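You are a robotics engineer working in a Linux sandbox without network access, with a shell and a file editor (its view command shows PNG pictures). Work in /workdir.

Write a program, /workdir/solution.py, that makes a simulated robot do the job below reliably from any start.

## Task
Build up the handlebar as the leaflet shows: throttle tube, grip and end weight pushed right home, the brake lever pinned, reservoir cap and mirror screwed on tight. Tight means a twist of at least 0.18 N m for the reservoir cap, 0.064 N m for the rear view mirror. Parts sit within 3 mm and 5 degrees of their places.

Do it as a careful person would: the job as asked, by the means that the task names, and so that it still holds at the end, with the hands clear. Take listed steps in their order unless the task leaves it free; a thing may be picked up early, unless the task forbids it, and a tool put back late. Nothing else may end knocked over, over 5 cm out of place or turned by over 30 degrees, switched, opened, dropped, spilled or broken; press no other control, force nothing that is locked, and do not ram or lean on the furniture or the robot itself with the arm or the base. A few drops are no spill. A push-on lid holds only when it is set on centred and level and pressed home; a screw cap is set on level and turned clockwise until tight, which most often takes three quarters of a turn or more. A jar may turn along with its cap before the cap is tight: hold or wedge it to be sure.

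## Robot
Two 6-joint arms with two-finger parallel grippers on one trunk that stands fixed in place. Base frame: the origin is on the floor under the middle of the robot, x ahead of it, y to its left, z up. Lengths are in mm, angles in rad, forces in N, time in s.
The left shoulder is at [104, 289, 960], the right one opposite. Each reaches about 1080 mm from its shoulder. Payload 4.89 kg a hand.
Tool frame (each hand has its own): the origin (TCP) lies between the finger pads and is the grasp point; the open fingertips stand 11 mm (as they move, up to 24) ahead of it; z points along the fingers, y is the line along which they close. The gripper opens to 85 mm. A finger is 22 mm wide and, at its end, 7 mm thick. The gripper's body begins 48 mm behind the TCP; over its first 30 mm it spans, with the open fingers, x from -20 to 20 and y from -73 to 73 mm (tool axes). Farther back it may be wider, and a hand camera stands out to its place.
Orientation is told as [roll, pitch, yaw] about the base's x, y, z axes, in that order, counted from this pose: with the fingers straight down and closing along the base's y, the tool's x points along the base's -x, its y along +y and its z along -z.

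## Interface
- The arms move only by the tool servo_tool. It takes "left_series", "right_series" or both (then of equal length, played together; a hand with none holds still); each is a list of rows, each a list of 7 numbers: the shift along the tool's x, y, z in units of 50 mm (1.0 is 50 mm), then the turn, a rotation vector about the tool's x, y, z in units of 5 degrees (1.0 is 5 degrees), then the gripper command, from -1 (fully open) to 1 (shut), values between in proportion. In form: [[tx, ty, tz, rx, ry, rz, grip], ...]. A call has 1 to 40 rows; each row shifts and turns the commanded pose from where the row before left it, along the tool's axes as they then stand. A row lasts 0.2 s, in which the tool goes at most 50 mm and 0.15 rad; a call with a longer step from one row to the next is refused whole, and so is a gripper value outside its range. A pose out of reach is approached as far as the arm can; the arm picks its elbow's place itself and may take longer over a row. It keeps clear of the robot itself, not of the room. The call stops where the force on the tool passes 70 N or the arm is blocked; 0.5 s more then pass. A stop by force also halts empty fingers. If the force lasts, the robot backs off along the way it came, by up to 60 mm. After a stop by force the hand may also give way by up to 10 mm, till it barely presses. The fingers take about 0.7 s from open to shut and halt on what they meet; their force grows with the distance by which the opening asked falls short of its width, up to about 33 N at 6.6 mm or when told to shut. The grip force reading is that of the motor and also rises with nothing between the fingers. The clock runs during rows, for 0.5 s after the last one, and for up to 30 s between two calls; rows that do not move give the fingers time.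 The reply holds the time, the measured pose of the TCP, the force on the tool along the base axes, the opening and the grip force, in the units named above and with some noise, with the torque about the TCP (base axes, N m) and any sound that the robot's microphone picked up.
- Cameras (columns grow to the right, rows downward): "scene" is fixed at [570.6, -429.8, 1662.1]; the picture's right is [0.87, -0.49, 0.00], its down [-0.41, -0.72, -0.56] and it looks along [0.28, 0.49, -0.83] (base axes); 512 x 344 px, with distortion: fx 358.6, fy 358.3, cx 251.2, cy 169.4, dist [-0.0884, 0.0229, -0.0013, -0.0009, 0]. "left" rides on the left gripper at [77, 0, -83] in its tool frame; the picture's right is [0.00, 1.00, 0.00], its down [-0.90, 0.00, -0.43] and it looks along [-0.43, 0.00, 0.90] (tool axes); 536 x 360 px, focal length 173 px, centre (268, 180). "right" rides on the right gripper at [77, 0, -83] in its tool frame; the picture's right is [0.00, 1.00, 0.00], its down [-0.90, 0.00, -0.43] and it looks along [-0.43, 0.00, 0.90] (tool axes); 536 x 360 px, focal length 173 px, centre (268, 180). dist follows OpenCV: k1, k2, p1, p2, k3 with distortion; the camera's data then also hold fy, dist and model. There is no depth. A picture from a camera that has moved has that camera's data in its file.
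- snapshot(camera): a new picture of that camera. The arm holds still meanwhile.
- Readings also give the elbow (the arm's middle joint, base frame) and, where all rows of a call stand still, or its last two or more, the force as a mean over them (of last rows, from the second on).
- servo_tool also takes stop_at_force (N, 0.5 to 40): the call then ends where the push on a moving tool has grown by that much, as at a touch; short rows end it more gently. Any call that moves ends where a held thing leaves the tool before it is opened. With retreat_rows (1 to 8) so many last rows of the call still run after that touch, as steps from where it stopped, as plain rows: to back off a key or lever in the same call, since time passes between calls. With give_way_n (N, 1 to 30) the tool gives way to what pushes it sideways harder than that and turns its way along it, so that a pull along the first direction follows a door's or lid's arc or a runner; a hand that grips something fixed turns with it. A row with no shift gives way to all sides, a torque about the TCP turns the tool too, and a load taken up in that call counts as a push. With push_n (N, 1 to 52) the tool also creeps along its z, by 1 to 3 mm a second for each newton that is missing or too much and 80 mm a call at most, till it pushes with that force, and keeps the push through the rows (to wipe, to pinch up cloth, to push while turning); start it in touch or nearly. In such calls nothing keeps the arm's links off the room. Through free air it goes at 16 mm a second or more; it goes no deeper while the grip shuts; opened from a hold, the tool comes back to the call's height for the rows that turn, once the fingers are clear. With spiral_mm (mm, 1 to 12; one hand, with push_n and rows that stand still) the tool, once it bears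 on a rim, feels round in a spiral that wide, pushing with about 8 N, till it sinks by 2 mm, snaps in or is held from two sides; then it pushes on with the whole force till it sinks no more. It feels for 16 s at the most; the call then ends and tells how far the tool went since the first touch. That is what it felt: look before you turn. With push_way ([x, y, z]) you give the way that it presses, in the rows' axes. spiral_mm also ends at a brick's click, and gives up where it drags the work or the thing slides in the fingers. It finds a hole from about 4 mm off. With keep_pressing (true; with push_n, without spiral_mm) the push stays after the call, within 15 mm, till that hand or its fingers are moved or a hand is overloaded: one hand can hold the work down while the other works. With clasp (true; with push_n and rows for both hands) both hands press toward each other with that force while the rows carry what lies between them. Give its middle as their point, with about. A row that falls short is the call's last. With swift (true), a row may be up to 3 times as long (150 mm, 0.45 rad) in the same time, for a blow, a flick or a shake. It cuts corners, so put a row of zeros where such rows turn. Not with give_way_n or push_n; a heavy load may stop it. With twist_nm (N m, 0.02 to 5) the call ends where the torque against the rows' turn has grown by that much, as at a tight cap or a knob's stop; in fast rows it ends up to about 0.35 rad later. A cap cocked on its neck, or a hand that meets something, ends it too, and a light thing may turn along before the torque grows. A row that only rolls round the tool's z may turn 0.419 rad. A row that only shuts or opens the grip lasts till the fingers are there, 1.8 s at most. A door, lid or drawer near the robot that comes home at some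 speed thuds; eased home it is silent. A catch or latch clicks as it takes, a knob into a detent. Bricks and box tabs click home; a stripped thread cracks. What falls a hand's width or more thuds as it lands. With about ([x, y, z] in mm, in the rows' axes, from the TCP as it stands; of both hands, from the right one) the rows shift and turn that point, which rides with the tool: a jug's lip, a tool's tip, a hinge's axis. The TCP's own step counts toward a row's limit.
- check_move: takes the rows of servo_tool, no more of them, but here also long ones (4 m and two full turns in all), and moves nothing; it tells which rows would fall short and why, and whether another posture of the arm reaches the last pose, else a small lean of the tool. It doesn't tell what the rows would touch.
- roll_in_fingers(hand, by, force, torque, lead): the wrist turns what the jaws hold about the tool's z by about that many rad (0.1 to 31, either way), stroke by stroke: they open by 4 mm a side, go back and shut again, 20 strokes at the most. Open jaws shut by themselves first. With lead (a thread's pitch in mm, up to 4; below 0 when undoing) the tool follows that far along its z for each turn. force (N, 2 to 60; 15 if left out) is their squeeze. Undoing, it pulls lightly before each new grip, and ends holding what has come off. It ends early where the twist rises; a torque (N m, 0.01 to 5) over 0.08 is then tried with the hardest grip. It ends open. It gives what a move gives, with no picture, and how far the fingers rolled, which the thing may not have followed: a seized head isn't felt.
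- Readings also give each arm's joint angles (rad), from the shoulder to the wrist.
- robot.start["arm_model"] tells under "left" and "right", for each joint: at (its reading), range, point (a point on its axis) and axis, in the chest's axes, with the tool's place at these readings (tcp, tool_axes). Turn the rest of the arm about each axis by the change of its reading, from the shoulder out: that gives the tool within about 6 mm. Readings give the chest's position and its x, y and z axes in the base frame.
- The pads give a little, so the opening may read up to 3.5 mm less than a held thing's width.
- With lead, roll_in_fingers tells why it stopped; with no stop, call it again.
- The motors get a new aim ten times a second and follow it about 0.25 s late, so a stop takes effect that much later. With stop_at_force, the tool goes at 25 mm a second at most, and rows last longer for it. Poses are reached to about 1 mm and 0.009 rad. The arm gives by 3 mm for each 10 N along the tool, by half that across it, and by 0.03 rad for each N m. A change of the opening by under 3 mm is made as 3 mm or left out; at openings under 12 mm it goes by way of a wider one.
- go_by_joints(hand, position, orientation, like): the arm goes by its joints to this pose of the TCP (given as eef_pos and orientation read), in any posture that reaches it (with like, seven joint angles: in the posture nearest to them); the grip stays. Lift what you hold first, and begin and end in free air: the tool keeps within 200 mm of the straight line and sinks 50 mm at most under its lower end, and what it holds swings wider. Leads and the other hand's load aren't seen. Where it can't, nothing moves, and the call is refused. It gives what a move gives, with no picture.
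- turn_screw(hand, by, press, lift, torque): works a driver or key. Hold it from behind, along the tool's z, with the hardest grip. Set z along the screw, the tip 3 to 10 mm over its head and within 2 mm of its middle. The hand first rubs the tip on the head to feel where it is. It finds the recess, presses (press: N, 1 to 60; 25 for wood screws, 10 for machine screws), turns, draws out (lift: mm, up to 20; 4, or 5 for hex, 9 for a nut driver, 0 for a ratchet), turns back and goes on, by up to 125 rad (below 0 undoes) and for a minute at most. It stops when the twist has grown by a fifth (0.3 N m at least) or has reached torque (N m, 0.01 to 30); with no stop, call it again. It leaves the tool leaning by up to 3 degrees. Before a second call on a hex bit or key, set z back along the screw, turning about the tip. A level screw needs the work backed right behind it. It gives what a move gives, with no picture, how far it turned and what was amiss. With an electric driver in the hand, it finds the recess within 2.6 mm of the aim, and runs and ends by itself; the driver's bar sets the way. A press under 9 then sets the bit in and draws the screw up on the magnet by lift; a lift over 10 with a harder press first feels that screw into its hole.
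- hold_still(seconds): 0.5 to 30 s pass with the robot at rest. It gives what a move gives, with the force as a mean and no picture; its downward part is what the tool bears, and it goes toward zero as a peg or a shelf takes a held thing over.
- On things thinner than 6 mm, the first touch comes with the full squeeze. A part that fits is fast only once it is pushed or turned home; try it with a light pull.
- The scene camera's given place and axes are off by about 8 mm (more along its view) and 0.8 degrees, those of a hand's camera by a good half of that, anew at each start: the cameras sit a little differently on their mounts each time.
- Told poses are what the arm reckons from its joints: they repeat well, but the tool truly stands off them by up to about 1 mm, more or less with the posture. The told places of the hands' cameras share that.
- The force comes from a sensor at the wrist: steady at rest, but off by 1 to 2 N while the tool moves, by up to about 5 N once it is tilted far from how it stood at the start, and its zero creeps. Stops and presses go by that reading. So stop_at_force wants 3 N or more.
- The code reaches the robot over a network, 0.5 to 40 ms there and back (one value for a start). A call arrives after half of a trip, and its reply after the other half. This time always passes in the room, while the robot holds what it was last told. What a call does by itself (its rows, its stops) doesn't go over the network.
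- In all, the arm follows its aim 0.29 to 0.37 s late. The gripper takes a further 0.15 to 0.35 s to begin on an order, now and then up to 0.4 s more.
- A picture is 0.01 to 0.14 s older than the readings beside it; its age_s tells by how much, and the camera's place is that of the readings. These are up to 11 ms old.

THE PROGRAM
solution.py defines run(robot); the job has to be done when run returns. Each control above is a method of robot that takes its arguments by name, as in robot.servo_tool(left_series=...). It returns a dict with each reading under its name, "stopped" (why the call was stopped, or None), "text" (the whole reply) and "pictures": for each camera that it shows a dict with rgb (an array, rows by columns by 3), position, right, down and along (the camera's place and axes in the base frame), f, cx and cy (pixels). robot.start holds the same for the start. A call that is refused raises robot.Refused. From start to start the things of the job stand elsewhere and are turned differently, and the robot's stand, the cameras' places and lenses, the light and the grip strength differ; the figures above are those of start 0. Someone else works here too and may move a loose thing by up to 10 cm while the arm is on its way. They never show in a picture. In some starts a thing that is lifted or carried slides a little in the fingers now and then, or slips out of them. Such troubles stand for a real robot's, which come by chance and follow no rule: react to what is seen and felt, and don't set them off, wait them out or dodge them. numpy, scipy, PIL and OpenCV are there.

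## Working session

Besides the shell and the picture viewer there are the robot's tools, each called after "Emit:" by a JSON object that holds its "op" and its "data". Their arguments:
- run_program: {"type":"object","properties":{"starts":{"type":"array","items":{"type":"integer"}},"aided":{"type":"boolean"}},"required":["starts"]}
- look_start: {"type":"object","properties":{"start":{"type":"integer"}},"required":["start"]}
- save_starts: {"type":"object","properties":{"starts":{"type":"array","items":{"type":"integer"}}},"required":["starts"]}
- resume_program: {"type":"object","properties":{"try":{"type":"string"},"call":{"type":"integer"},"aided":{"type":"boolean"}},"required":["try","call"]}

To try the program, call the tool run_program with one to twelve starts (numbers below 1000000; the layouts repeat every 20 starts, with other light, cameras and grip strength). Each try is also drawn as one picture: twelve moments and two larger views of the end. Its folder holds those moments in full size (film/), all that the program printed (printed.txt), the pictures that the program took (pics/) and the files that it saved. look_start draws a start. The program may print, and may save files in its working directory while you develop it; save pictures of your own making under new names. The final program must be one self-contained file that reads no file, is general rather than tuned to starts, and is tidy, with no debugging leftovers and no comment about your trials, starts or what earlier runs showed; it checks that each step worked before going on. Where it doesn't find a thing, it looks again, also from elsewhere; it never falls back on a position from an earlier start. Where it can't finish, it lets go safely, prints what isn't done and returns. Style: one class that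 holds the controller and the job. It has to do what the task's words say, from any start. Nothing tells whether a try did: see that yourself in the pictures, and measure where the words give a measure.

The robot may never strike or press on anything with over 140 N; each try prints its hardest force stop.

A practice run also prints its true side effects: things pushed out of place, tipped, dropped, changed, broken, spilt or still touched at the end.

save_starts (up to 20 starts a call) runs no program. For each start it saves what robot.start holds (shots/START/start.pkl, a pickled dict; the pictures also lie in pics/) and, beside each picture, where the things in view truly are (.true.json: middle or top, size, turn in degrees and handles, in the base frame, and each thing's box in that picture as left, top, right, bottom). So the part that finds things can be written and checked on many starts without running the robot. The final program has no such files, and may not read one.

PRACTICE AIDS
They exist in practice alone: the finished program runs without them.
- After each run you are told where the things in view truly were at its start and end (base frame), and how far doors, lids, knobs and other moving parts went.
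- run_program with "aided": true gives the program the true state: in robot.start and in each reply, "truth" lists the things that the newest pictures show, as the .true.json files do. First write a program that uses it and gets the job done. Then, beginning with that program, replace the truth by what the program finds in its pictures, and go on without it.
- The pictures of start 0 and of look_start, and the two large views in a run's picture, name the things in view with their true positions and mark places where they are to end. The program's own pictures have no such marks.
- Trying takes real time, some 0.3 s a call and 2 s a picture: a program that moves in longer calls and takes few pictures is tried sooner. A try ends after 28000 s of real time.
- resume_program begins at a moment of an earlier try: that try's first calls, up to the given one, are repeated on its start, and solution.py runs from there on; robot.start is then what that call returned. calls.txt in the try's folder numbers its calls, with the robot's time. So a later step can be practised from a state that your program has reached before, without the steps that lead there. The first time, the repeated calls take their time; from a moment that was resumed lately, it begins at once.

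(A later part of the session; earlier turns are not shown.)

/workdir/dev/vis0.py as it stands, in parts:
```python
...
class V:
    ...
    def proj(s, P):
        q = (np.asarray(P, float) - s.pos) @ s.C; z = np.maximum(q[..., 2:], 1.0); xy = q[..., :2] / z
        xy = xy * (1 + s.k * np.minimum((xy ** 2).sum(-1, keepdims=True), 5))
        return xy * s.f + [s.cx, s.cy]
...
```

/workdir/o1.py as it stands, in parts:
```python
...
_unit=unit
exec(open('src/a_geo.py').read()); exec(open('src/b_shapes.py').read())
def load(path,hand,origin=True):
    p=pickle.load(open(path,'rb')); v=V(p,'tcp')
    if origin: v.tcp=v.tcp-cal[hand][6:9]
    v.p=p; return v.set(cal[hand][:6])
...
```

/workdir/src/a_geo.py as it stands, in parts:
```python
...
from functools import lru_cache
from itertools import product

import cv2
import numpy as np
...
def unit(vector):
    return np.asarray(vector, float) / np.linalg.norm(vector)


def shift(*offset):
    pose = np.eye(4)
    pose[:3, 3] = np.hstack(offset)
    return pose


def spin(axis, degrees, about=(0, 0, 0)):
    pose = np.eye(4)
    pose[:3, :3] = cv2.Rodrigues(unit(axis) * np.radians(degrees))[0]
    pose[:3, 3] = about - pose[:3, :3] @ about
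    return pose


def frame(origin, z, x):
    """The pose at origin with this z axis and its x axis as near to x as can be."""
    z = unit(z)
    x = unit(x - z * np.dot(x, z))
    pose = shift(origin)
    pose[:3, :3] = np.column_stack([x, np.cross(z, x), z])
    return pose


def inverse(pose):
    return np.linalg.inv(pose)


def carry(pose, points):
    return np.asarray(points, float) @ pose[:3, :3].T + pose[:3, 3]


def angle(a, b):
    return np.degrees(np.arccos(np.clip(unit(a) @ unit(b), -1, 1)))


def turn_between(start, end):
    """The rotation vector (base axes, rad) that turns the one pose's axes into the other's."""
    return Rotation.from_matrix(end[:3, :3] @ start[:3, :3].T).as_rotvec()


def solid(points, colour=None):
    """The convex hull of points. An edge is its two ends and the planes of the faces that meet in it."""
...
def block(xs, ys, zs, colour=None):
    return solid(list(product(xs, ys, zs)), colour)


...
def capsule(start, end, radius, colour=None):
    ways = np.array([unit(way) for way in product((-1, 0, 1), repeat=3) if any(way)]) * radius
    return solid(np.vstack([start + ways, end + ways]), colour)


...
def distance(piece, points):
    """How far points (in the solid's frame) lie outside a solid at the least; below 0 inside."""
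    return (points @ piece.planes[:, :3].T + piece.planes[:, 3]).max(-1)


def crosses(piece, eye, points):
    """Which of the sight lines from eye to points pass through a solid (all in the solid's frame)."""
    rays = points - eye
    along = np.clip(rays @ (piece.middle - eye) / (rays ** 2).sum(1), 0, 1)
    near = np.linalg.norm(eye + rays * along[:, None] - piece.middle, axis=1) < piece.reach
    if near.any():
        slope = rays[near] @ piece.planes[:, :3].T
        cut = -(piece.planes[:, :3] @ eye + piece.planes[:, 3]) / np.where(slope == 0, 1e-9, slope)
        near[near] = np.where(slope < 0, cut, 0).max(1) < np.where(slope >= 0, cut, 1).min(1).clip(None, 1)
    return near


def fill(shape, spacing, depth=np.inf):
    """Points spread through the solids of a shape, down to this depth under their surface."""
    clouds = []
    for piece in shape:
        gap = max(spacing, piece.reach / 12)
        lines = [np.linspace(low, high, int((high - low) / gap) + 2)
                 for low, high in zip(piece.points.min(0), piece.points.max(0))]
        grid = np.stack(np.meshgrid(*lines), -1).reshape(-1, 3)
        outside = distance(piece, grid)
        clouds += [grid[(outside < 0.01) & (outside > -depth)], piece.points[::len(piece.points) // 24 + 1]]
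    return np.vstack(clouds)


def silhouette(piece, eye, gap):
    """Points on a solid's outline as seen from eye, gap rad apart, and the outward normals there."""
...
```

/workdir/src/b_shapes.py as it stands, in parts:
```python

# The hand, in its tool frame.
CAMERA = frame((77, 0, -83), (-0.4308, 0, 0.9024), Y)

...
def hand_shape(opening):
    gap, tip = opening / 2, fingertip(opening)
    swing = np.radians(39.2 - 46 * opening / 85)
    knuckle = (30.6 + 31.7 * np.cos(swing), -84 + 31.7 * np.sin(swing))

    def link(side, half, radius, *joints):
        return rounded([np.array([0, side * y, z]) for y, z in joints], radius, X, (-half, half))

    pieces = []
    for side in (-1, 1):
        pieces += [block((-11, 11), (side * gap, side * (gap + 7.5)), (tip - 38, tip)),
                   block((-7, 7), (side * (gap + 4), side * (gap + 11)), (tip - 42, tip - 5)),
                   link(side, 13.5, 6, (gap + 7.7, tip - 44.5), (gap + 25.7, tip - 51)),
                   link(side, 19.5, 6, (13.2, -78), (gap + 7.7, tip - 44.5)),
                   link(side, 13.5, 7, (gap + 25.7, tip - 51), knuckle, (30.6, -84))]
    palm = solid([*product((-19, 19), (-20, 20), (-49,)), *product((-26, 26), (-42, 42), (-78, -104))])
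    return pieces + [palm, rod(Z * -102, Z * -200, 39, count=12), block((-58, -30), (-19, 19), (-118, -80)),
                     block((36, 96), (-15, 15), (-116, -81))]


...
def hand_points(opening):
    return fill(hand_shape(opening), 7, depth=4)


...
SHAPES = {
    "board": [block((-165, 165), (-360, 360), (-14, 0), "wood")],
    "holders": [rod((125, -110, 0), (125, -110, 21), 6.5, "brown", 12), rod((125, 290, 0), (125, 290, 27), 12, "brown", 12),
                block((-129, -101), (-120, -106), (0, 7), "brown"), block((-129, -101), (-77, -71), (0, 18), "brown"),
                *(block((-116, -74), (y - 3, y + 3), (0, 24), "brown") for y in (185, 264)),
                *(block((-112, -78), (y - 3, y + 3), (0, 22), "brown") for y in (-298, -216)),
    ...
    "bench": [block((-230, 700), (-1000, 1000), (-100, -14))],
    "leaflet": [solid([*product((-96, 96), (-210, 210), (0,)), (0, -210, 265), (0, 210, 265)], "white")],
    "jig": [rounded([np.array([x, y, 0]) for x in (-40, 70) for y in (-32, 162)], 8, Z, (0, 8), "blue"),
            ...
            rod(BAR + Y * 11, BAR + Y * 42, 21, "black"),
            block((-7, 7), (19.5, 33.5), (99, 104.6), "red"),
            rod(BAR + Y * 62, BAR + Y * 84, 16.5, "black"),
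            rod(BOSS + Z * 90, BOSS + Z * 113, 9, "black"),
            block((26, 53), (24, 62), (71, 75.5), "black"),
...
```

View /workdir/v/a.png

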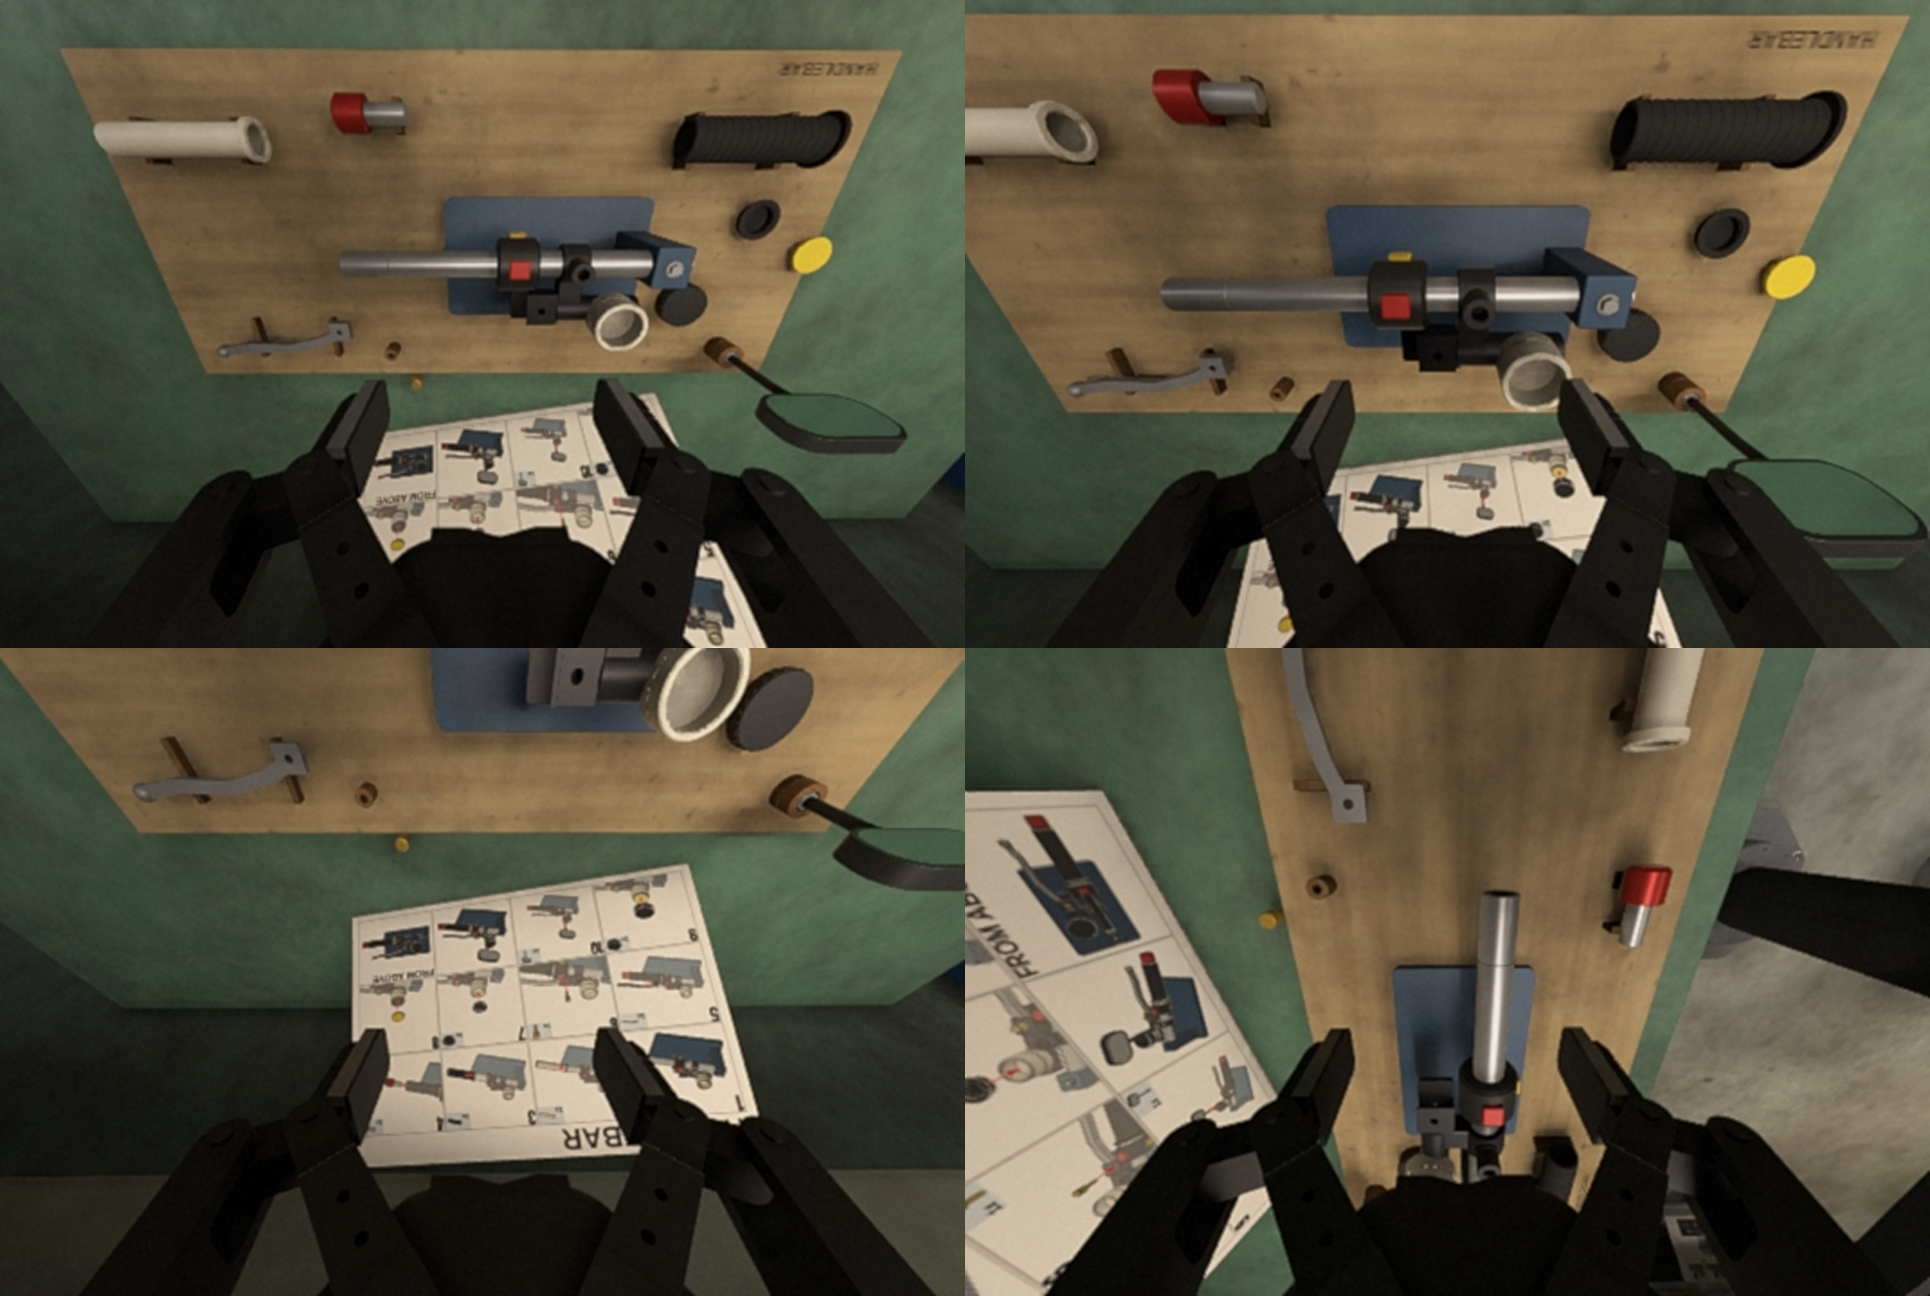

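```bash
cd /workdir; python3 - <<'E'
import pickle,numpy as np
np.set_printoptions(precision=2,suppress=True,linewidth=150)
d=pickle.load(open('shots/9/start.pkl','rb'))
for h in ('left','right'):
    m=d['arm_model'][h]
    for k in m: print(h,k,m[k])
print([k for k in d])
print({k:v for k,v in d['pictures']['left'].items() if k!='rgb'})
L=[];R=[]
for s in range(20):
    d=pickle.load(open(f'shots/{s}/start.pkl','rb')); L.append(d['left_eef_pos']);R.append(d['right_eef_pos'])
print(np.min(L,0),np.max(L,0),np.min(R,0),np.max(R,0))
E
for r in 012 013; do ls runs/${r}_start9/; tail -n +$(( $(wc -l < dev/base.py) + $(wc -l < dev/mot.py) + 1 )) runs/${r}_start9/solution.py; done | cut -c1-220
```

```text
left at [0.01012, 0.0363, 0.0, 1.53397, 1.56975, 1.57062, 0.0082]
left range [[-2.96706, 2.96706], [-1.65806, 1.95477], [0.0, 0.0], [0.03491, 2.86234], [-1.15192, 4.76475], [-2.96706, 2.96706], [-3.05433, 3.05433]]
left point [[60.0, 420.0, 0.0], [58.6, 282.0, 0.0], [58.6, 282.0, 0.0], [75.3, 412.8, 424.7], [467.3, 408.9, 425.0], [466.0, 281.9, 425.0], [566.0, 280.9, 324.9]]
left axis [[0.0, 0.0, -1.0], [0.0101, 0.9999, 0.0], [0.0, 0.0, 0.0], [0.0101, 0.9999, 0.0], [-0.0101, -0.9999, 0.0], [0.9999, -0.0101, -0.0004], [0.0004, 0.0002, 1.0]]
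left slides [False, False, False, False, False, False, False]
left tcp [565.9, 280.8, 182.9]
left tool_axes [[-1.0, 0.0019, 0.0004], [0.0019, 1.0, -0.0002], [-0.0004, -0.0002, -1.0]]
right at [-0.01658, 0.0754, 0.0, 1.50604, 1.58162, 1.57097, -0.01501]
right range [[-2.96706, 2.96706], [-1.65806, 1.95477], [0.0, 0.0], [0.03491, 2.86234], [-1.15192, 4.76475], [-2.96706, 2.96706], [-3.05433, 3.05433]]
right point [[60.0, -420.0, 0.0], [62.3, -282.0, 0.0], [62.3, -282.0, 0.0], [92.1, -413.5, 423.8], [484.1, -420.0, 419.6], [486.2, -293.0, 419.6], [586.2, -294.7, 319.6]]
right axis [[0.0, 0.0, 1.0], [0.0165, 0.9999, 0.0], [0.0, 0.0, 0.0], [0.0165, 0.9999, 0.0], [-0.0165, -0.9999, 0.0], [-0.9999, 0.0165, -0.0001], [0.0001, -0.0002, -1.0]]
right slides [False, False, False, False, False, False, False]
right tcp [586.2, -294.7, 177.6]
right tool_axes [[-1.0, 0.0015, -0.0001], [0.0015, 1.0, -0.0002], [0.0001, -0.0002, -1.0]]
['stopped', 'text', 'time_s', 'left_eef_pos', 'left_orientation', 'left_contact_force', 'left_moment', 'left_grip_width', 'left_finger_force', 'left_joint angles', 'left_elbow', 'right_eef_pos', 'right_orientation', 'right_contact_force', 'right_moment', 'right_grip_width', 'right_finger_force', 'right_joint angles', 'right_elbow', 'chest position', 'chest axes', 'pictures', 'arm_model']
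{'position': array([ 489. ,  280.8, 1225.2]), 'right': array([ 0.,  1., -0.]), 'down': array([ 0.9 , -0.  ,  0.43]), 'along': array([ 0.43, -0.  , -0.9 ]), 'f': 172.8, 'cx': 268.0, 'cy': 180.0, 'age_s': 0.027}
[ 402.9  114.2 1039.3] [ 643.4  584.  1146.1] [ 472.2 -368.3 1045. ] [ 683.3  -88.6 1148.2]
calls.txt
film
film.png
g0.pkl
g1.pkl
g2.pkl
g3.pkl
pics
printed.txt
solution.py
def run(robot):
    d = D2(robot); B = np.array([804, -30, 754.]); h = 'right'; R = rpy(0, 0, -90); L = 'left'
    roll = lambda a: Rot.from_euler('y', -a, degrees=True).as_matrix() @ R
    pick = np.array([-95, 233, 32]); zoff = 2; R1 = roll(55); R2 = roll(72)
    d.go(h, B + [-95, 0, 180], R); d.go(h, B + pick + [-50, 0, 100], R1); d.width(h, 45)
    d.go(h, B + pick - 30 * R1[:, 2], R1); d.go(h, B + pick - zoff * R1[:, 2], R1, stop_at_force=8); d.say(h, 'at'); d.width(h, 32.5, 3); d.truth('grip'); d.snap(h, 'g0')
    d.go(h, B + pick + [0, 0, 30], R1, step=5); d.say(h, 'lifted'); d.truth('grip')
    d.go(h, B + pick + [0, 0, 60], R2, step=5, ang=.05); d.say(h, 'rolled'); d.truth('grip')
    d.go(h, B + [-95, -200, 92], R2, step=15); d.say(h, 'carried');  d.truth('grip')
    off = -zoff * R2[:, 2]
    d.go(h, B + [0, -190, 80] + off, R2, step=8); d.say(h, 'pre'); c = d.truth('grip'); d.snap(h, 'g1')
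    off = d.pose(h)[0] - B - c; off[1] = 0
    if np.linalg.norm(off) > 25: return
    for y in [-180, -176, -173, -170, -167, -164, -160]:
        d.go(h, B + [0, y, 80.3] + off, R2, step=2); d.say(h, 'slide'); c = d.truth('grip')
        if c[2] < 60: return
    d.snap(h, 'g2')
    d.go(L, B + [0, 156, 220], R); d.width(L, 50); d.go(L, B + [0, 156, 120], R); d.go(L, B + [0, 156, 97], R, stop_at_force=5); d.width(L, 0); d.say(L, 'hold')
    d.width(h, 0); d.truth('grip')
    for y in [-150, -130, -110, -90, -70, -60, -55, -50, -47]:
        d.go(h, B + [0, y, 80.3] + off, R2, step=5, stop_at_force=35); d.say(h, 'push'); d.truth('grip')
        if d.last['stopped']: break
    d.snap(h, 'g3'); d.say(L, 'hold')
calls.txt
film
film.png
pics
printed.txt
solution.py
w1.pkl
w2.pkl
def run(robot):
    d = D2(robot); B = np.array([804, -30, 754.]); h = 'right'; R = rpy(0, 0, -90); L = 'left'
    p, Q = d.pose(h)
    d.go(h, p + [0, -6, 0], None, step=2, stop_at_force=14); d.say(h, 'pull'); d.truth('grip tube')
    d.go(h, p + [0, 6, 0], None, step=2, stop_at_force=35); d.say(h, 'push'); d.truth('grip tube')
    p, Q = d.pose(h)
    d.go(h, p + [0, -6, 0], None, step=2, stop_at_force=14); d.say(h, 'pull'); d.truth('grip tube')
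    d.width(h, 55); d.go(h, d.pose(h)[0] - 60 * Q[:, 2] + [0, 0, 20]); d.truth('grip tube handlebar'); d.say(L, 'hold')
    d.go(h, B + [-115, -112, 120], R); d.go(h, B + [-115, -112, 50], R); d.go(h, B + [-115, -112, 34], R); d.width(h, 0); d.say(h, 'gripped')
    d.go(h, B + [-115, -112, 110], R); c = d.truth('weight'); off = d.pose(h)[0] - B - c; print(off)
    d.go(h, B + [-115, -180, 110], R); g = d.truth('grip'); ax = np.array([g[0], 0, 80.3])
    d.go(h, B + ax + [0, -160, 0] + off, R); d.say(h, 'pre'); d.snap(h, 'w1')
    for y in [-150, -144, -138, -132, -126, -122, -119, -116, -113, -110]:
        d.go(h, B + ax + [0, y, 0] + off, R, step=3, stop_at_force=30); d.say(h, 'slide'); d.truth('weight')
        if d.last['stopped']: break
    p, Q = d.pose(h); d.snap(h, 'w2')
    d.go(h, p + [0, -6, 0], None, step=2, stop_at_force=14); d.say(h, 'pull'); d.truth('weight')
    d.go(h, p + [0, 6, 0], None, step=2, stop_at_force=35); d.say(h, 'push'); d.truth('weight')
    d.width(h, 55); d.go(h, d.pose(h)[0] + [0, 0, 80]); d.truth('weight handlebar')
```

```bash
cd /workdir; cut -c1-170 runs/012_start9/printed.txt | tail -62; echo; cut -c1-170 runs/013_start9/printed.txt | head -16
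```

```text
grip right 45 44.9 0.0 [-0.7  0.4  0. ] 35.6
at t=38.7 [-99.3 233.6  36.2] [ 55.12   0.23 -90.07] F [-0.6  1.3  2.5] M [-0.02, -0.03, -0.09] w 44.9 0.1 ['stopped in row 1 (right hand): the force on the tool changed 
grip right 32.5 32.9 0.5 [-0.7  0.3  0.3] 40.4
   TRUE rubber grip [-95. 230.  32.] 1.0 90 [10. 54.]
lifted t=42.4 [-95.4 232.2  62.5] [ 55.12   0.23 -90.07] F [-0.8  0.5 -1.1] M [-0.07, -0.13, -0.14] w 32.9 0.5 []
   TRUE rubber grip [-90. 229.  59.] 177.0 90 [36. 82.]
rolled t=44.4 [-94.5 233.3  91.8] [ 71.73  -0.11 -89.78] F [-1.1  0.9 -0.6] M [-0.08, -0.05, -0.22] w 32.9 0.6 []
   TRUE rubber grip [-88. 230.  90.] 0.0 90 [ 63. 117.]
carried t=50.9 [ -96.  -198.9   92.7] [ 71.79  -0.11 -90.18] F [-1.   1.2 -0.5] M [-0.08, -0.03, -0.25] w 32.9 0.6 []
   TRUE rubber grip [ -89. -202.   91.] -1.0 90 [ 64. 118.]
pre t=54.1 [  -1.7 -189.7   81. ] [ 72.31  -0.11 -90.24] F [-1.   1.2 -1. ] M [-0.1, -0.08, -0.24] w 32.9 0.3 []
   TRUE rubber grip [   6. -193.   79.] -1.0 90 [ 52. 106.]
slide t=56.0 [  -7.  -180.1   82.1] [ 72.31   0.4  -89.73] F [-1.2  0.8 -0.6] M [-0.07, -0.08, -0.2] w 32.9 0.1 []
   TRUE rubber grip [   0. -183.   80.] 2.0 90 [ 53. 107.]
slide t=57.4 [  -7.8 -175.8   82.6] [ 71.68  -0.11 -90.18] F [-0.9  0.9 -0.5] M [-0.07, -0.04, -0.21] w 32.9 0.5 []
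   TRUE rubber grip [  -1. -179.   81.] -1.0 90 [ 54. 107.]
slide t=58.5 [  -7.5 -173.1   82.5] [ 71.68  -0.11 -89.84] F [-1.   1.1 -0.9] M [-0.08, -0.09, -0.23] w 32.9 0.8 []
   TRUE rubber grip [  -1. -176.   80.] 0.0 90 [ 54. 107.]
slide t=59.7 [  -7.8 -169.8   82.1] [ 72.19  -0.11 -89.78] F [-1.  0. -1.] M [-0.07, -0.09, -0.17] w 33.1 0.6 []
   TRUE rubber grip [   0. -173.   80.] -1.0 90 [ 53. 107.]
slide t=60.8 [  -7.5 -167.7   81.9] [ 72.19  -0.11 -90.3 ] F [-1.1  0.7 -0.6] M [-0.07, -0.05, -0.17] w 32.9 0.6 []
   TRUE rubber grip [   0. -171.   80.] -2.0 90 [ 53. 106.]
slide t=62.0 [  -8.4 -163.3   82.6] [ 72.19   0.4  -90.3 ] F [-0.8  0.8 -1. ] M [-0.08, -0.07, -0.22] w 33.1 1.1 []
   TRUE rubber grip [   0. -168.   80.] 4.0 91 [ 53. 107.]
slide t=63.1 [  -7.  -159.8   82.9] [ 71.79  -0.17 -89.78] F [-1.4  0.8 -0.8] M [-0.06, -0.07, -0.2] w 33.1 1.2 []
   TRUE rubber grip [   2. -164.   80.] 4.0 90 [ 54. 106.]
grip left 50 50.4 0.0 [0.1 0.1 0.2] 69.5
grip left 0 34.0 39.0 [-2.   0.2  0.2] 74.5
hold t=74.5 [  0.  156.4  96.9] [ -0.34   0.11 -90.07] F [-2.   0.2  0.2] M [-0.01, -0.49, 0.01] w 34.0 39.0 []
grip right 0 34.0 38.1 [-1.   0.9 -0.5] 76.0
   TRUE rubber grip [   4. -164.   79.] 12.0 91 [ 54. 104.]
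push t=77.1 [  -7.8 -150.5   82. ] [ 71.68  -0.17 -89.9 ] F [-0.8  0.7 -0.5] M [-0.11, -0.12, -0.26] w 34.5 39.1 []
   TRUE rubber grip [   3. -155.   79.] 12.0 91 [ 54. 104.]
push t=78.8 [  -8.4 -130.3   82.6] [ 72.19   0.11 -90.07] F [-1.7 -1.  -0.1] M [-0.21, -0.01, -0.32] w 34.5 38.8 []
   TRUE rubber grip [   2. -135.   79.] 10.0 91 [ 54. 105.]
push t=80.6 [  -9.  -110.8   82.8] [ 72.19  -0.11 -90.3 ] F [-9.2 -4.7 -0.6] M [-0.2, -0.1, -0.35] w 34.5 39.0 []
   TRUE rubber grip [   2. -115.   80.] 7.0 91 [ 55. 105.]
push t=82.3 [ -9.1 -88.7  83. ] [ 71.62  -0.11 -90.18] F [-12.2  -3.1   0.9] M [-0.13, -0.04, -0.52] w 34.5 38.8 []
   TRUE rubber grip [  1. -93.  80.] 5.0 90 [ 56. 104.]
push t=83.9 [ -8.  -71.8  82.8] [ 72.14   0.11 -90.13] F [-12.9  -6.4   0.3] M [-0.23, -0.09, -0.32] w 34.5 38.7 []
   TRUE rubber grip [  2. -76.  80.] 2.0 90 [ 56. 104.]
push t=85.2 [ -8.1 -59.2  82.8] [ 72.08   0.   -89.9 ] F [-10.7  -6.4   1.3] M [-0.08, -0.04, -0.01] w 34.5 38.6 []
   TRUE rubber grip [  2. -64.  80.] 0.0 90 [ 56. 104.]
push t=86.2 [ -7.8 -54.3  82.7] [ 72.19   0.11 -89.73] F [-15.2  -6.    3.4] M [-0.11, -0.01, -0.19] w 34.5 39.2 []
   TRUE rubber grip [  2. -59.  80.] 0.0 90 [ 56. 104.]
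push t=87.1 [ -7.7 -51.2  82.7] [ 71.91   0.   -89.9 ] F [-13.   -6.7   2.6] M [-0.1, -0.15, -0.41] w 34.5 38.2 []
   TRUE rubber grip [  2. -56.  80.] 0.0 90 [ 56. 104.]
push t=88.1 [ -7.6 -51.1  82.7] [ 71.91   0.   -90.01] F [-14.1 -17.5   5.4] M [-0.13, -0.11, -0.12] w 34.5 38.6 []
   TRUE rubber grip [  2. -55.  80.] 0.0 90 [ 56. 104.]
hold t=88.1 [  0.2 156.5  96.9] [ -0.23   0.17 -89.9 ] F [0.9 2.3 0.6] M [0.04, 0.56, 0.03] w 34.0 38.4 ['taken']

pull t=89.4 [ -7.3 -51.   82.6] [ 72.02   0.   -90.01] F [-11.1  -1.5   4.9] M [-0.15, -0.13, -0.42] w 34.5 39.0 []
   TRUE throttle tube [  2. -52.  80.] -177.0 90 [63. 97.]
   TRUE rubber grip [  2. -55.  80.] 0.0 90 [ 56. 104.]
push t=90.9 [ -7.2 -50.9  82.6] [ 72.02   0.   -90.01] F [-13.9 -17.5   5.7] M [-0.13, -0.05, -0.12] w 34.5 38.7 []
   TRUE throttle tube [  2. -52.  80.] -166.0 90 [63. 97.]
   TRUE rubber grip [  2. -55.  80.] 0.0 90 [ 56. 104.]
pull t=92.3 [ -7.1 -50.9  82.6] [ 71.91   0.   -90.01] F [-9.6 -1.4  4.7] M [-0.14, -0.06, -0.27] w 34.5 38.9 []
   TRUE throttle tube [  2. -52.  80.] -166.0 90 [63. 97.]
   TRUE rubber grip [  2. -55.  80.] 0.0 90 [ 56. 104.]
grip right 55 55.2 0.1 [-1.1  0.9  0.1] 94.2
   TRUE throttle tube [  1. -52.  79.] -180.0 90 [62. 97.]
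   TRUE rubber grip [  1. -55.  79.] 156.0 90 [ 57. 101.]
   TRUE handlebar [16. 26. 58.] -90.0 0 [  0. 116.]
   TRUE handlebar board [0. 0. 7.] -90.0 0 [-14.  29.]
   TRUE handlebar leaflet [338.  48. 119.] -79.0 0 [-14. 251.]
hold t=95.4 [  0.3 156.7  96.9] [ -0.17   0.06 -89.9 ] F [1.  1.3 0.3] M [0.01, 0.37, 0.04] w 34.0 39.5 []
```

```bash
cd /workdir; cat > t9.py <<'E'
exec(open('o1.py').read().split("if __name__")[0])
pts=np.array([[-60,-60,0],[120,40,0],[-120,80,0],[20,-250,0],[20,300,0],[185,-200,-14]])
for n,v in W.items():
    if n[0] in 'fw' and n!='w0': continue
    u=v.proj(pts); o=[]
    for p,(x,y) in zip(pts,u):
        ok=3<x<532 and 3<y<215 and (p-v.pos)@v.C[:,2]>10
        o.append(str(v.rgb[int(y)-2:int(y)+3,int(x)-2:int(x)+3].mean((0,1)).astype(int)) if ok else '      -      ')
    print(n.ljust(6),' '.join(o), int(v.rgb.mean()))
print(W['top0'].pos, cal)
E
python3 t9.py
```

```text
top0   [116  92  64] [136 110  74] [135 108  73] [105  85  57] [147 119  81] [66 81 60] 72
top1   [109  87  61] [145 119  82] [139 111  75] [117  93  63] [152 123  83]       -       77
leaf1        -       [142 115  78]       -             -             -       [63 79 59] 71
h0     [117  94  65] [136 110  74] [136 110  74] [108  86  58] [144 116  78]       -       72
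h1     [136 109  76]       -             -             -             -       [73 91 69] 83
h2     [195 184 171]       -             -             -             -             -       83
h3     [155 126  88] [154 126  85] [70 63 53]       -             -             -       76
h4     [155 127  89]       -             -       [101  81  56]       -       [75 90 66] 80
l0           -       [172 141  96]       -       [131 104  71]       -             -       80
l1           -       [161 131  88]       -             -             -       [62 76 56] 74
t0     [159 129  90]       -             -             -             -             -       76
w0     [138 110  76]       -       [156 125  84]       -             -             -       73
g0     [167 136  95]       -       [152 121  83]       -             -             -       81
d0           -             -             -             -       [78 62 42]       -       81
m0           -       [183 151 106]       -             -       [132 104  71]       -       75
h5           -       [149 119  83] [178 145 100]       -             -             -       105
h6     [163 132  92] [128 102  70]       -       [177 145 100] [145 116  81]       -       91
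[-65.96  -3.29 339.5 ] {'right': array([  4.27,  -4.24, -10.4 ,   1.  ,   0.29,   0.26, 804.33, -30.72, 753.89,  -0.  ,  -0.59,  -0.75]), 'left': array([ -1.32,   1.03,  -0.77,  -0.05,   0.55,   0.8 , 804.  , -30.  , 754.  ,  -0.  ,  -0.45,  -0.63])}
```

```bash
cd /workdir; python3 - <<'E'
s=open('src/a_geo.py').read()
s=s.replace("from itertools import product\n","from itertools import product\nfrom types import SimpleNamespace\n")
a=s.index("def crosses"); b=s.index("def fill")
s=s[:a]+'''def entry(piece, eye, ways):
    """How far sight lines from eye (unit vectors, in the solid's frame) run till they meet a solid."""
    lengths = np.full(len(ways), np.inf)
    along = np.maximum(ways @ (piece.middle - eye), 0)
    near = np.sum((piece.middle - eye) ** 2) - along ** 2 < piece.reach ** 2
    if near.any():
        slope = ways[near] @ piece.planes[:, :3].T
        cut = -(piece.planes[:, :3] @ eye + piece.planes[:, 3]) / np.where(slope == 0, 1e-9, slope)
        first, last = np.where(slope < 0, cut, 0).max(1), np.where(slope >= 0, cut, np.inf).min(1)
        lengths[near] = np.where(first < last, first, np.inf)
    return lengths


'''+s[b:]
s=s.replace('''def turn_between(start, end):
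    """The rotation vector (base axes, rad) that turns the one pose's axes into the other's."""
    return Rotation.from_matrix(end[:3, :3] @ start[:3, :3].T).as_rotvec()
''','''def turn_of(pose):
    """A pose's rotation vector in degrees."""
    return Rotation.from_matrix(pose[:3, :3]).as_rotvec(degrees=True)


def twist(turn, about=(0, 0, 0)):
    """The turn by a rotation vector in degrees."""
    pose = np.eye(4)
    pose[:3, :3] = cv2.Rodrigues(np.radians(turn, dtype=float))[0]
    pose[:3, 3] = about - pose[:3, :3] @ about
    return pose


def swing(old, new):
    """The least rotation vector that turns the one direction into the other."""
    axis = np.cross(old, new)
    return axis / (np.linalg.norm(axis) + 1e-12) * angle(old, new)
''')
a=s.index("def spin"); b=s.index("def frame")
s=s[:a]+s[b:]
s+='''

def sample(image, pixels):
    """An image's values at pixel places given as rows by columns by 2."""
    return cv2.remap(image, pixels.astype(np.float32), None, cv2.INTER_LINEAR, borderMode=cv2.BORDER_REPLICATE)
'''
open('src/a_geo.py','w').write(s)
s=open('src/b_shapes.py').read()
s=s.replace('''# The hand, in its tool frame.
CAMERA''','''# The robot. A hand's solids are given in its tool frame.
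HANDS = ("left", "right")
OTHER = {"left": "right", "right": "left"}
SIDE = {"left": 1, "right": -1}
DOWN = frame((0, 0, 0), -Z, -X)
UPPER_ARM, FOREARM, ARM_OFFSET, KNUCKLE, WRIST, ARM_RADIUS = 425, 392, 134, 100, 242, 58
CAMERA''')
s=s.replace('''    swing = np.radians(39.2 - 46 * opening / 85)
    knuckle = (30.6 + 31.7 * np.cos(swing), -84 + 31.7 * np.sin(swing))
''','''    crank = np.radians(39.2 - 46 * opening / 85)
    elbow = (30.6 + 31.7 * np.cos(crank), -84 + 31.7 * np.sin(crank))
''').replace("tip - 51), knuckle, (30.6","tip - 51), elbow, (30.6")
s=s.replace("for y, z in joints], radius, X, (-half, half))","for y, z in joints], radius, X, (-half, half), \"black\")")
s=s.replace("(tip - 38, tip)),","(tip - 38, tip), \"black\"),").replace("(tip - 42, tip - 5)),","(tip - 42, tip - 5), \"black\"),")
s=s.replace("(-78, -104))])","(-78, -104))], \"black\")")
s=s.replace('''            block((-7, 7), (19.5, 33.5), (99, 104.6), "red"),
''','''            block((-7, 7), (19.5, 33.5), (99, 104.6), "red"),
            block((-25, -19), (20, 33), (75, 85), "yellow"),
''')
s=s.replace('''"leaflet": [solid([*product((-96, 96), (-210, 210), (0,)), (0, -210, 265), (0, 210, 265)], "white")],''',
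'''"leaflet": [solid([(x + thick, y, z) for x, z in ((-96, 0), (0, 265)) for y in (-210, 210) for thick in (0, 1)], "white"),
                solid([*product((-94, 96), (-208, 208), (0,)), *product((1,), (-208, 208), (262,))])],''')
s+='''
# Colours as logarithms against the board's wood: red over green, blue over green, and the range of green.
COLOURS = {"wood": (0, 0, -0.7, 0.3), "bench": (-0.38, 0.15, -0.9, 0.2), "blue": (-0.36, 0.5, -1.5, -0.05),
           "steel": (-0.15, 0.29, -0.6, 0.8), "black": (-0.11, 0.27, -3, -0.6), "white": (-0.12, 0.2, -0.3, 0.9),
           "red": (1.05, 0.12, -1.9, -0.4), "brass": (0.07, -0.78, -0.9, 0.25), "yellow": (-0.05, -0.9, -0.3, 0.65),
           "brown": (0.2, -0.27, -2.4, -0.3)}


def colour_maps(rgb, wood):
    """How well each pixel fits each colour, from 0 to 1, given how the board's wood looks in this picture."""
    seen = np.log(rgb + np.float32(20))
    misfits = {}
    for name, (red, blue, darkest, brightest) in COLOURS.items():
        green = np.clip(np.arange(256), wood[1] * np.exp(darkest), wood[1] * np.exp(brightest))
        shades = np.minimum(green[:, None] * wood / wood[1] * np.exp([red, 0, blue]), 255)
        off = seen - np.log(shades + 20).astype(np.float32)[rgb[..., 1]]
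        misfits[name] = (((off[..., 0] - off[..., 1]) / 0.06) ** 2 + ((off[..., 2] - off[..., 1]) / 0.09) ** 2
                         + (off[..., 1] / 0.2) ** 2)
    least = np.minimum(np.min(list(misfits.values()), 0), 12)
    return {name: 1 / (1 + np.maximum(misfit - least, 0) ** 2 / 9) for name, misfit in misfits.items()}
'''
open('src/b_shapes.py','w').write(s)
E
cat > src/d_motion.py <<'E'


class Handlebar:
    """The controller and the job. A step that goes wrong raises RuntimeError and is tried anew."""

    def __init__(self, robot):
        self.robot = robot
        self.reply = dict(robot.start)
        self.lens = robot.start["pictures"]["left"]
        self.shoulders = {hand: carry(shift(robot.start["chest position"]), robot.start["arm_model"][hand]["point"][0])
                          for hand in HANDS}
        self.opening = {hand: 85 for hand in HANDS}
        self.mounts = {hand: SimpleNamespace(pose=CAMERA, middle=np.zeros(3), hand=hand) for hand in HANDS}
        self.wood = {}
        self.things = {}
        self.reserved = {hand: [] for hand in HANDS}

    # ---- Readings and plain moves

    def tool(self, hand):
        pose = shift(self.reply[hand + "_eef_pos"])
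        pose[:3, :3] = Rotation.from_euler("xyz", self.reply[hand + "_orientation"]).as_matrix()
        return pose @ DOWN

    def width(self, hand):
        return self.reply[hand + "_grip_width"]

    def force(self, hand):
        return np.array(self.reply[hand + "_contact_force"])

    def load(self, hand):
        return next((thing for thing in self.things.values() if thing.hand == hand), None)

    def where(self, thing, view=None):
        """A thing's pose in the base frame, now or when a view was taken. A held thing keeps its pose in the hand."""
        if thing.hand is None:
            return thing.pose
        return (view.tools[thing.hand] if view else self.tool(thing.hand)) @ thing.pose

    def follow(self, hand, poses, **options):
        """Sends the tool through these poses, one a row, and tells why it stopped short, if it did."""
        grip = float(np.clip(1 - 2 * self.opening[hand] / 85, -1, 1))
        steps = [inverse(old) @ new for old, new in zip([self.tool(hand), *poses], poses)]
        rows = [[*map(float, step[:3, 3] / 50), *map(float, turn_of(step) / 5), grip] for step in steps]
        for first in range(0, len(rows), 40):
            self.reply.update(self.robot.servo_tool(**{hand + "_series": rows[first:first + 40]}, **options))
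            if self.reply["stopped"]:
                break
        return self.reply["stopped"]

    def set_fingers(self, hand, opening):
        self.opening[hand] = opening
        self.follow(hand, [self.tool(hand)] * 2)

    def slide(self, hand, goal, step=10, **options):
        """Moves straight to a pose and tells whether something stopped the tool on the way."""
        poses = self.line(hand, self.tool(hand), goal, step)
        return bool(self.follow(hand, poses + poses[-1:], **options))

    # ---- Reach and clearance

    def posture(self, hand, tool):
        """For a tool pose: the reach to spare (below 0 if there is none), the wrist's roll and the arm's joints."""
        shoulder, offset, axis = self.shoulders[hand], -SIDE[hand] * ARM_OFFSET, tool[:3, 2]
        wrist = tool[:3, 3] - WRIST * axis
        x, y, _ = wrist - shoulder
        heading = np.arctan2(y, x) - np.arcsin(offset / max(np.hypot(x, y), ARM_OFFSET))
        aside = np.array([-np.sin(heading), np.cos(heading), 0])
        bend = np.cross(axis, aside)
        knuckle = wrist - KNUCKLE * unit(bend)
        line = knuckle - offset * aside - shoulder
        span = np.linalg.norm(line)
        along = (span + (UPPER_ARM ** 2 - FOREARM ** 2) / span) / 2
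        rise = np.sqrt(max(UPPER_ARM ** 2 - along ** 2, 0))
        elbow = shoulder + (along * line + rise * np.cross(line, aside)) / span
        roll = np.degrees(np.arctan2(bend @ tool[:3, 1], -bend @ tool[:3, 0]))
        spare = min(UPPER_ARM + FOREARM - 6 - span, span - 260, 4 * (170 - abs(roll)),
                    300 * (np.linalg.norm(bend) - 0.3), 300 * (-axis[2] - 0.1))
        joints = [tool[:3, 3] - 185 * axis, wrist, knuckle, shoulder + line, elbow, elbow + offset * aside]
        return spare, roll, np.array(joints)

    def spare(self, hand, tools):
        return min(self.posture(hand, tool)[0] for tool in tools)

    def arm(self, hand, tool, opening):
        """An arm's solids in groups, each with the pose that it is given in."""
        joints = self.posture(hand, tool)[2]
        links = [capsule(start, end, ARM_RADIUS - 8) for start, end in zip(joints, joints[1:])]
        return [(tool, hand_shape(round(opening))), (np.eye(4), links)]

    def obstacles(self, hand, ignore=()):
        other = OTHER[hand]
        groups = [(self.where(thing), SHAPES[name]) for name, thing in self.things.items()
                  if thing.hand != hand and name not in ignore]
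        if other not in ignore:
            for tool in [self.tool(other), *self.reserved[other]]:
                groups += self.arm(other, tool, self.width(other))
        return groups

    def clearance(self, hand, tools, opening, obstacles, load=None):
        """The least gap, up to 40 mm, between obstacles and the arm, with a load if given, at these tool poses."""
        points = hand_points(round(opening))
        if load:
            points = np.vstack([points, carry(load.pose, cloud(load.name))])
        clouds = np.array([carry(tool, points) for tool in tools])
        hubs, reach = clouds.mean(1), np.linalg.norm(points - points.mean(0), axis=1).max()
        joints = np.array([self.posture(hand, tool)[2] for tool in tools])
        links = np.linspace(joints[:, :-1], joints[:, 1:], 7).reshape(-1, 3)
        least = 40
        for pose, shape in obstacles:
            local = inverse(pose)
            local_hubs, local_links = carry(local, hubs), carry(local, links)
            for piece in shape:
                near = np.linalg.norm(local_links - piece.middle, axis=1) < piece.reach + ARM_RADIUS + least
                least = distance(piece, local_links[near]).min(initial=least + ARM_RADIUS) - ARM_RADIUS
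                spots = clouds[distance(piece, local_hubs) < reach + least].reshape(-1, 3)
                near = np.sum((spots - carry(pose, piece.middle)) ** 2, 1) < (piece.reach + max(least, 0)) ** 2
                least = distance(piece, carry(local, spots[near])).min(initial=least)
        return least

    # ---- Moves through free air

    def line(self, hand, start, end, step):
        """Poses on the straight way between two, with the wrist rolling the way round that its range allows."""
        tilt = swing(start[:3, 2], end[:3, 2])
        roll = turn_of(inverse(twist(tilt) @ start) @ end)[2]
        roll += 360 * round((self.posture(hand, end)[1] - self.posture(hand, start)[1] - roll) / 360)
        way, origin = end[:3, 3] - start[:3, 3], start[:3, 3]
        count = int(max(np.linalg.norm(way) / step, np.hypot(np.linalg.norm(tilt), roll) / min(8, 1 + step / 3))) + 1
        return [shift(way * part) @ twist(tilt * part, origin) @ start @ twist(Z * roll * part)
                for part in np.arange(1, count + 1) / count]

    def route(self, hand, goal):
        """The corners of the shortest clear way to a pose: straight, or up, across and down."""
        start, obstacles, load = self.tool(hand), self.obstacles(hand), self.load(hand)
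        ends = [self.clearance(hand, [pose], self.width(hand), obstacles, load) for pose in (start, goal)]
        margin = min(15, min(ends) - 1)
        ways = [[start, goal]]
        for rise, back in product((0, 30, 70, 120, 180, 250), (0, 60, 150)):
            level = max(start[2, 3], goal[2, 3]) + rise
            high = [shift(-back * (pose[0, 3] > 700), 0, level - pose[2, 3]) @ pose for pose in (start, goal)]
            halfway = [shift((high[1] - high[0])[:3, 3]) @ high[0], shift((high[0] - high[1])[:3, 3]) @ high[1]]
            ways += [[start, *high, goal], *([start, high[0], turned_at, high[1], goal] for turned_at in halfway)]
        ways.sort(key=lambda way: np.linalg.norm(np.diff(np.array(way)[:, :3, 3], axis=0), axis=1).sum() + 20 * len(way))
        limit = min(0, self.spare(hand, [start]) - 1)
        for way in ways:
            legs = [self.line(hand, old, new, 25) for old, new in zip(way, way[1:])]
            gaps = [margin, *[12] * (len(legs) - 2), margin]
            if all(self.spare(hand, leg) > limit for leg in legs) and all(
                    self.clearance(hand, leg, self.width(hand), obstacles, load) >= gap for leg, gap in zip(legs, gaps)):
                return way
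        return None

    def go(self, hand, goal, way=None):
        way = way or self.route(hand, goal)
        if way is None:
            raise RuntimeError(f"the {hand} hand has no clear way")
        load = self.load(hand)
        step = PARTS[load.name].pace if load else 45
        poses = [pose for old, new in zip(way, way[1:]) for pose in self.line(hand, old, new, step)]
        stopped = self.follow(hand, poses + poses[-1:] * 2)
        if stopped or np.linalg.norm((self.tool(hand) - goal)[:3, 3]) > 5:
            raise RuntimeError(f"the {hand} hand did not get where it was sent ({stopped})")

    def park(self, hand):
        rest = shift(500, SIDE[hand] * 480, 1100) @ DOWN
        if np.linalg.norm((self.tool(hand) - rest)[:3, 3]) > 10:
            self.go(hand, rest)
E
cat > src/e_vision.py <<'E'

    # ---- Pictures

    def snap(self, hand):
        """A view: the hand camera's picture, with the arms as they stand."""
        rgb = self.robot.snapshot(camera=hand)["pictures"][hand]["rgb"]
        tools = {side: self.tool(side) for side in HANDS}
        arms = [(tools[hand], hand_shape(round(self.width(hand)))[:-3])]
        arms += self.arm(OTHER[hand], tools[OTHER[hand]], self.width(OTHER[hand]))
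        return SimpleNamespace(rgb=rgb, camera=hand, tools=tools, arms=arms, pose=tools[hand], middle=np.zeros(3),
                               hand=None, maps=None)

    def eye(self, view):
        return view.pose @ self.mounts[view.camera].pose

    def project(self, view, points):
        """The pixels of points, their depths, and which of them lie in the picture."""
        local = carry(inverse(self.eye(view)), points)
        depth = np.maximum(local[..., 2], 1)
        centre = np.array([self.lens["cx"], self.lens["cy"]]) - 0.5
        pixels = local[..., :2] / depth[..., None] * self.lens["f"] + centre
        return pixels, depth, (depth > 15) & (np.abs(pixels - centre) < centre - 4).all(-1)

    def scenery(self, view, ignore=()):
        return view.arms + [(self.where(thing, view), SHAPES[name]) for name, thing in self.things.items()
                            if name not in ignore]

    @staticmethod
    def hidden(eye, points, scenery, colours=None):
        """Which points are hidden from eye or, where their colours are given, seen against the same colour."""
        lengths = np.linalg.norm(points - eye, axis=1)
        ways = (points - eye) / lengths[:, None]
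        hidden = np.zeros(len(points), bool)
        for pose, shape in scenery:
            local_eye, local_ways = carry(inverse(pose), eye), ways @ pose[:3, :3]
            for piece in shape:
                met = entry(piece, local_eye, local_ways)
                hidden |= met < lengths - 4
                if colours is not None:
                    hidden |= np.isfinite(met) & (colours == piece.colour)
        return hidden

    def colours(self, view):
        """A view's colour maps, for which the board in it tells the exposure and the colour cast."""
        if view.maps is None:
            spots = carry(self.things["board"].pose, np.mgrid[-150:151:12, -348:349:12, :1].reshape(3, -1).T)
            pixels, _, shown = self.project(view, spots)
            shown &= ~self.hidden(self.eye(view)[:3, 3], spots, self.scenery(view))
            if shown.sum() > 30:
                self.wood[view.camera] = np.median(sample(view.rgb, pixels[None, shown])[0], 0)
            view.maps = colour_maps(view.rgb, self.wood[view.camera])
        return view.maps

    # ---- Fitting shapes to pictures

    def outline(self, thing, view):
        """The visible points of a thing's outline, their outward normals and their colours."""
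        pose, eye = self.where(thing, view), self.eye(view)[:3, 3]
        pieces = [piece for piece in SHAPES[thing.name] if piece.colour]
        rims = [silhouette(piece, carry(inverse(pose), eye), 0.012) for piece in pieces]
        points = carry(pose, np.vstack([rim[0] for rim in rims]))
        normals = np.vstack([rim[1] for rim in rims]) @ pose[:3, :3].T
        colours = np.repeat([piece.colour for piece in pieces], [len(rim[0]) for rim in rims])
        _, depth, shown = self.project(view, points)
        beside = points + normals * depth[:, None] * 0.008
        scenery = self.scenery(view, [thing.name]) + [(pose, SHAPES[thing.name])]
        shown[shown] = ~self.hidden(eye, beside[shown], scenery, colours[shown])
        return points[shown], normals[shown], colours[shown]

    def edges(self, view, points, normals, colours, span):
        """Seeks the edges across outline points, up to span pixels off.

        Gives their offsets in pixels, how plain they are from 0 to 1, and the pixels that a millimetre makes.
        """
        pixels, depth, _ = self.project(view, points)
        across = (normals @ self.eye(view)[:3, :3])[:, :2]
        scale = self.lens["f"] / depth / np.linalg.norm(across, axis=1)
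        across /= np.linalg.norm(across, axis=1)[:, None]
        offsets = np.arange(-span - 3, span + 3.1, 0.5)
        lines = pixels[:, None] + across[:, None] * offsets[:, None]
        beside = across[:, None, ::-1] * (0.8, -0.8)
        profile = np.mean([sample(view.rgb, lines + beside * side) for side in (-1, 0, 1)], 0)
        match = np.zeros(lines.shape[:2])
        for colour in set(colours):
            match[colours == colour] = sample(self.colours(view)[colour], lines[colours == colour])
        match = gaussian_filter1d(match, 1.5, 1)
        steep = np.linalg.norm(gaussian_filter1d(np.log(profile + 20), 1.5, 1, order=1), axis=2)
        peak = (steep[:, 6:-6] >= steep[:, 5:-7]) & (steep[:, 6:-6] >= steep[:, 7:-5])
        plain = peak * np.minimum(steep[:, 6:-6] / 0.05, 1) * (0.1 + 0.9 * match[:, 2:-10]) * (1 - 0.7 * match[:, 10:-2])
        best = (plain * steep[:, 6:-6] ** 0.25 * np.exp(-0.5 * (offsets[6:-6] / span) ** 2)).argmax(1)
        rows = np.arange(len(points))
        window = profile[rows[:, None], best[:, None] + np.arange(2, 11)]
        rise = np.maximum(np.diff(np.einsum("nsc,nc->ns", window, window[:, -1] - window[:, 0])), 0) ** 2
        fine = rise @ np.arange(-1.75, 2, 0.5) / (rise.sum(1) + 1e-9)
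        return offsets[best + 6] + fine, plain[rows, best], scale

    def fit(self, views, loose, spans=(6, 4, 2, 2)):
        """Moves things, camera mounts and views till the outlines lie on the pictures' edges.

        loose lists them, each with how far it is likely to be off: three shifts and three turns, along the axes
        of its hand if it rides on one. Each thing gets a score for each view, from 0 to 1, and the count of its
        outline's points in that view.
        """
        slot = {id(item): slice(6 * index, 6 * index + 6) for index, (item, _) in enumerate(loose)}
        stiffness = 1 / np.concatenate([slack for _, slack in loose]) ** 2
        moved = np.zeros(len(stiffness))
        things = [item for item, _ in loose if hasattr(item, "name")]
        for span in spans:
            slopes, offsets, weights = [np.zeros((0, len(moved)))], [[]], [[]]
            for thing in things:
                thing.scores, thing.counts = np.zeros((2, len(views)))
            for (index, view), thing in product(enumerate(views), things):
                points, normals, colours = self.outline(thing, view)
                if not len(points):
                    continue
                offset, plain, scale = self.edges(view, points, normals, colours, span)
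                thing.scores[index], thing.counts[index] = np.mean(plain * np.exp(-offset ** 2 / 2)), len(points)
                slope = np.zeros((len(points), len(moved)))
                for item, sign in ((thing, 1), (self.mounts[view.camera], -1), (view, -1)):
                    if id(item) in slot:
                        axes = view.tools[item.hand][:3, :3] if item.hand else np.eye(3)
                        levers = np.cross(points - carry(self.where(item, view), item.middle), normals)
                        slope[:, slot[id(item)]] = np.hstack([normals @ axes, np.radians(levers @ axes)]) * sign
                slopes.append(slope * scale[:, None])
                offsets.append(offset)
                weights.append(plain)
            slopes, offsets, weights = np.vstack(slopes), np.concatenate(offsets), np.concatenate(weights)
            step = np.zeros(len(moved))
            for tolerance in np.geomspace(span, span / 4, 5):
                weighted = slopes.T * weights / (1 + ((offsets - slopes @ step) / tolerance) ** 2)
                step = np.linalg.solve(weighted @ slopes + np.diag(stiffness), weighted @ offsets - stiffness * moved)
            moved += step
            for item, _ in loose:
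                change = step[slot[id(item)]]
                item.pose = shift(change[:3]) @ twist(change[3:], carry(item.pose, item.middle)) @ item.pose
E
```

```text
(no output)
```

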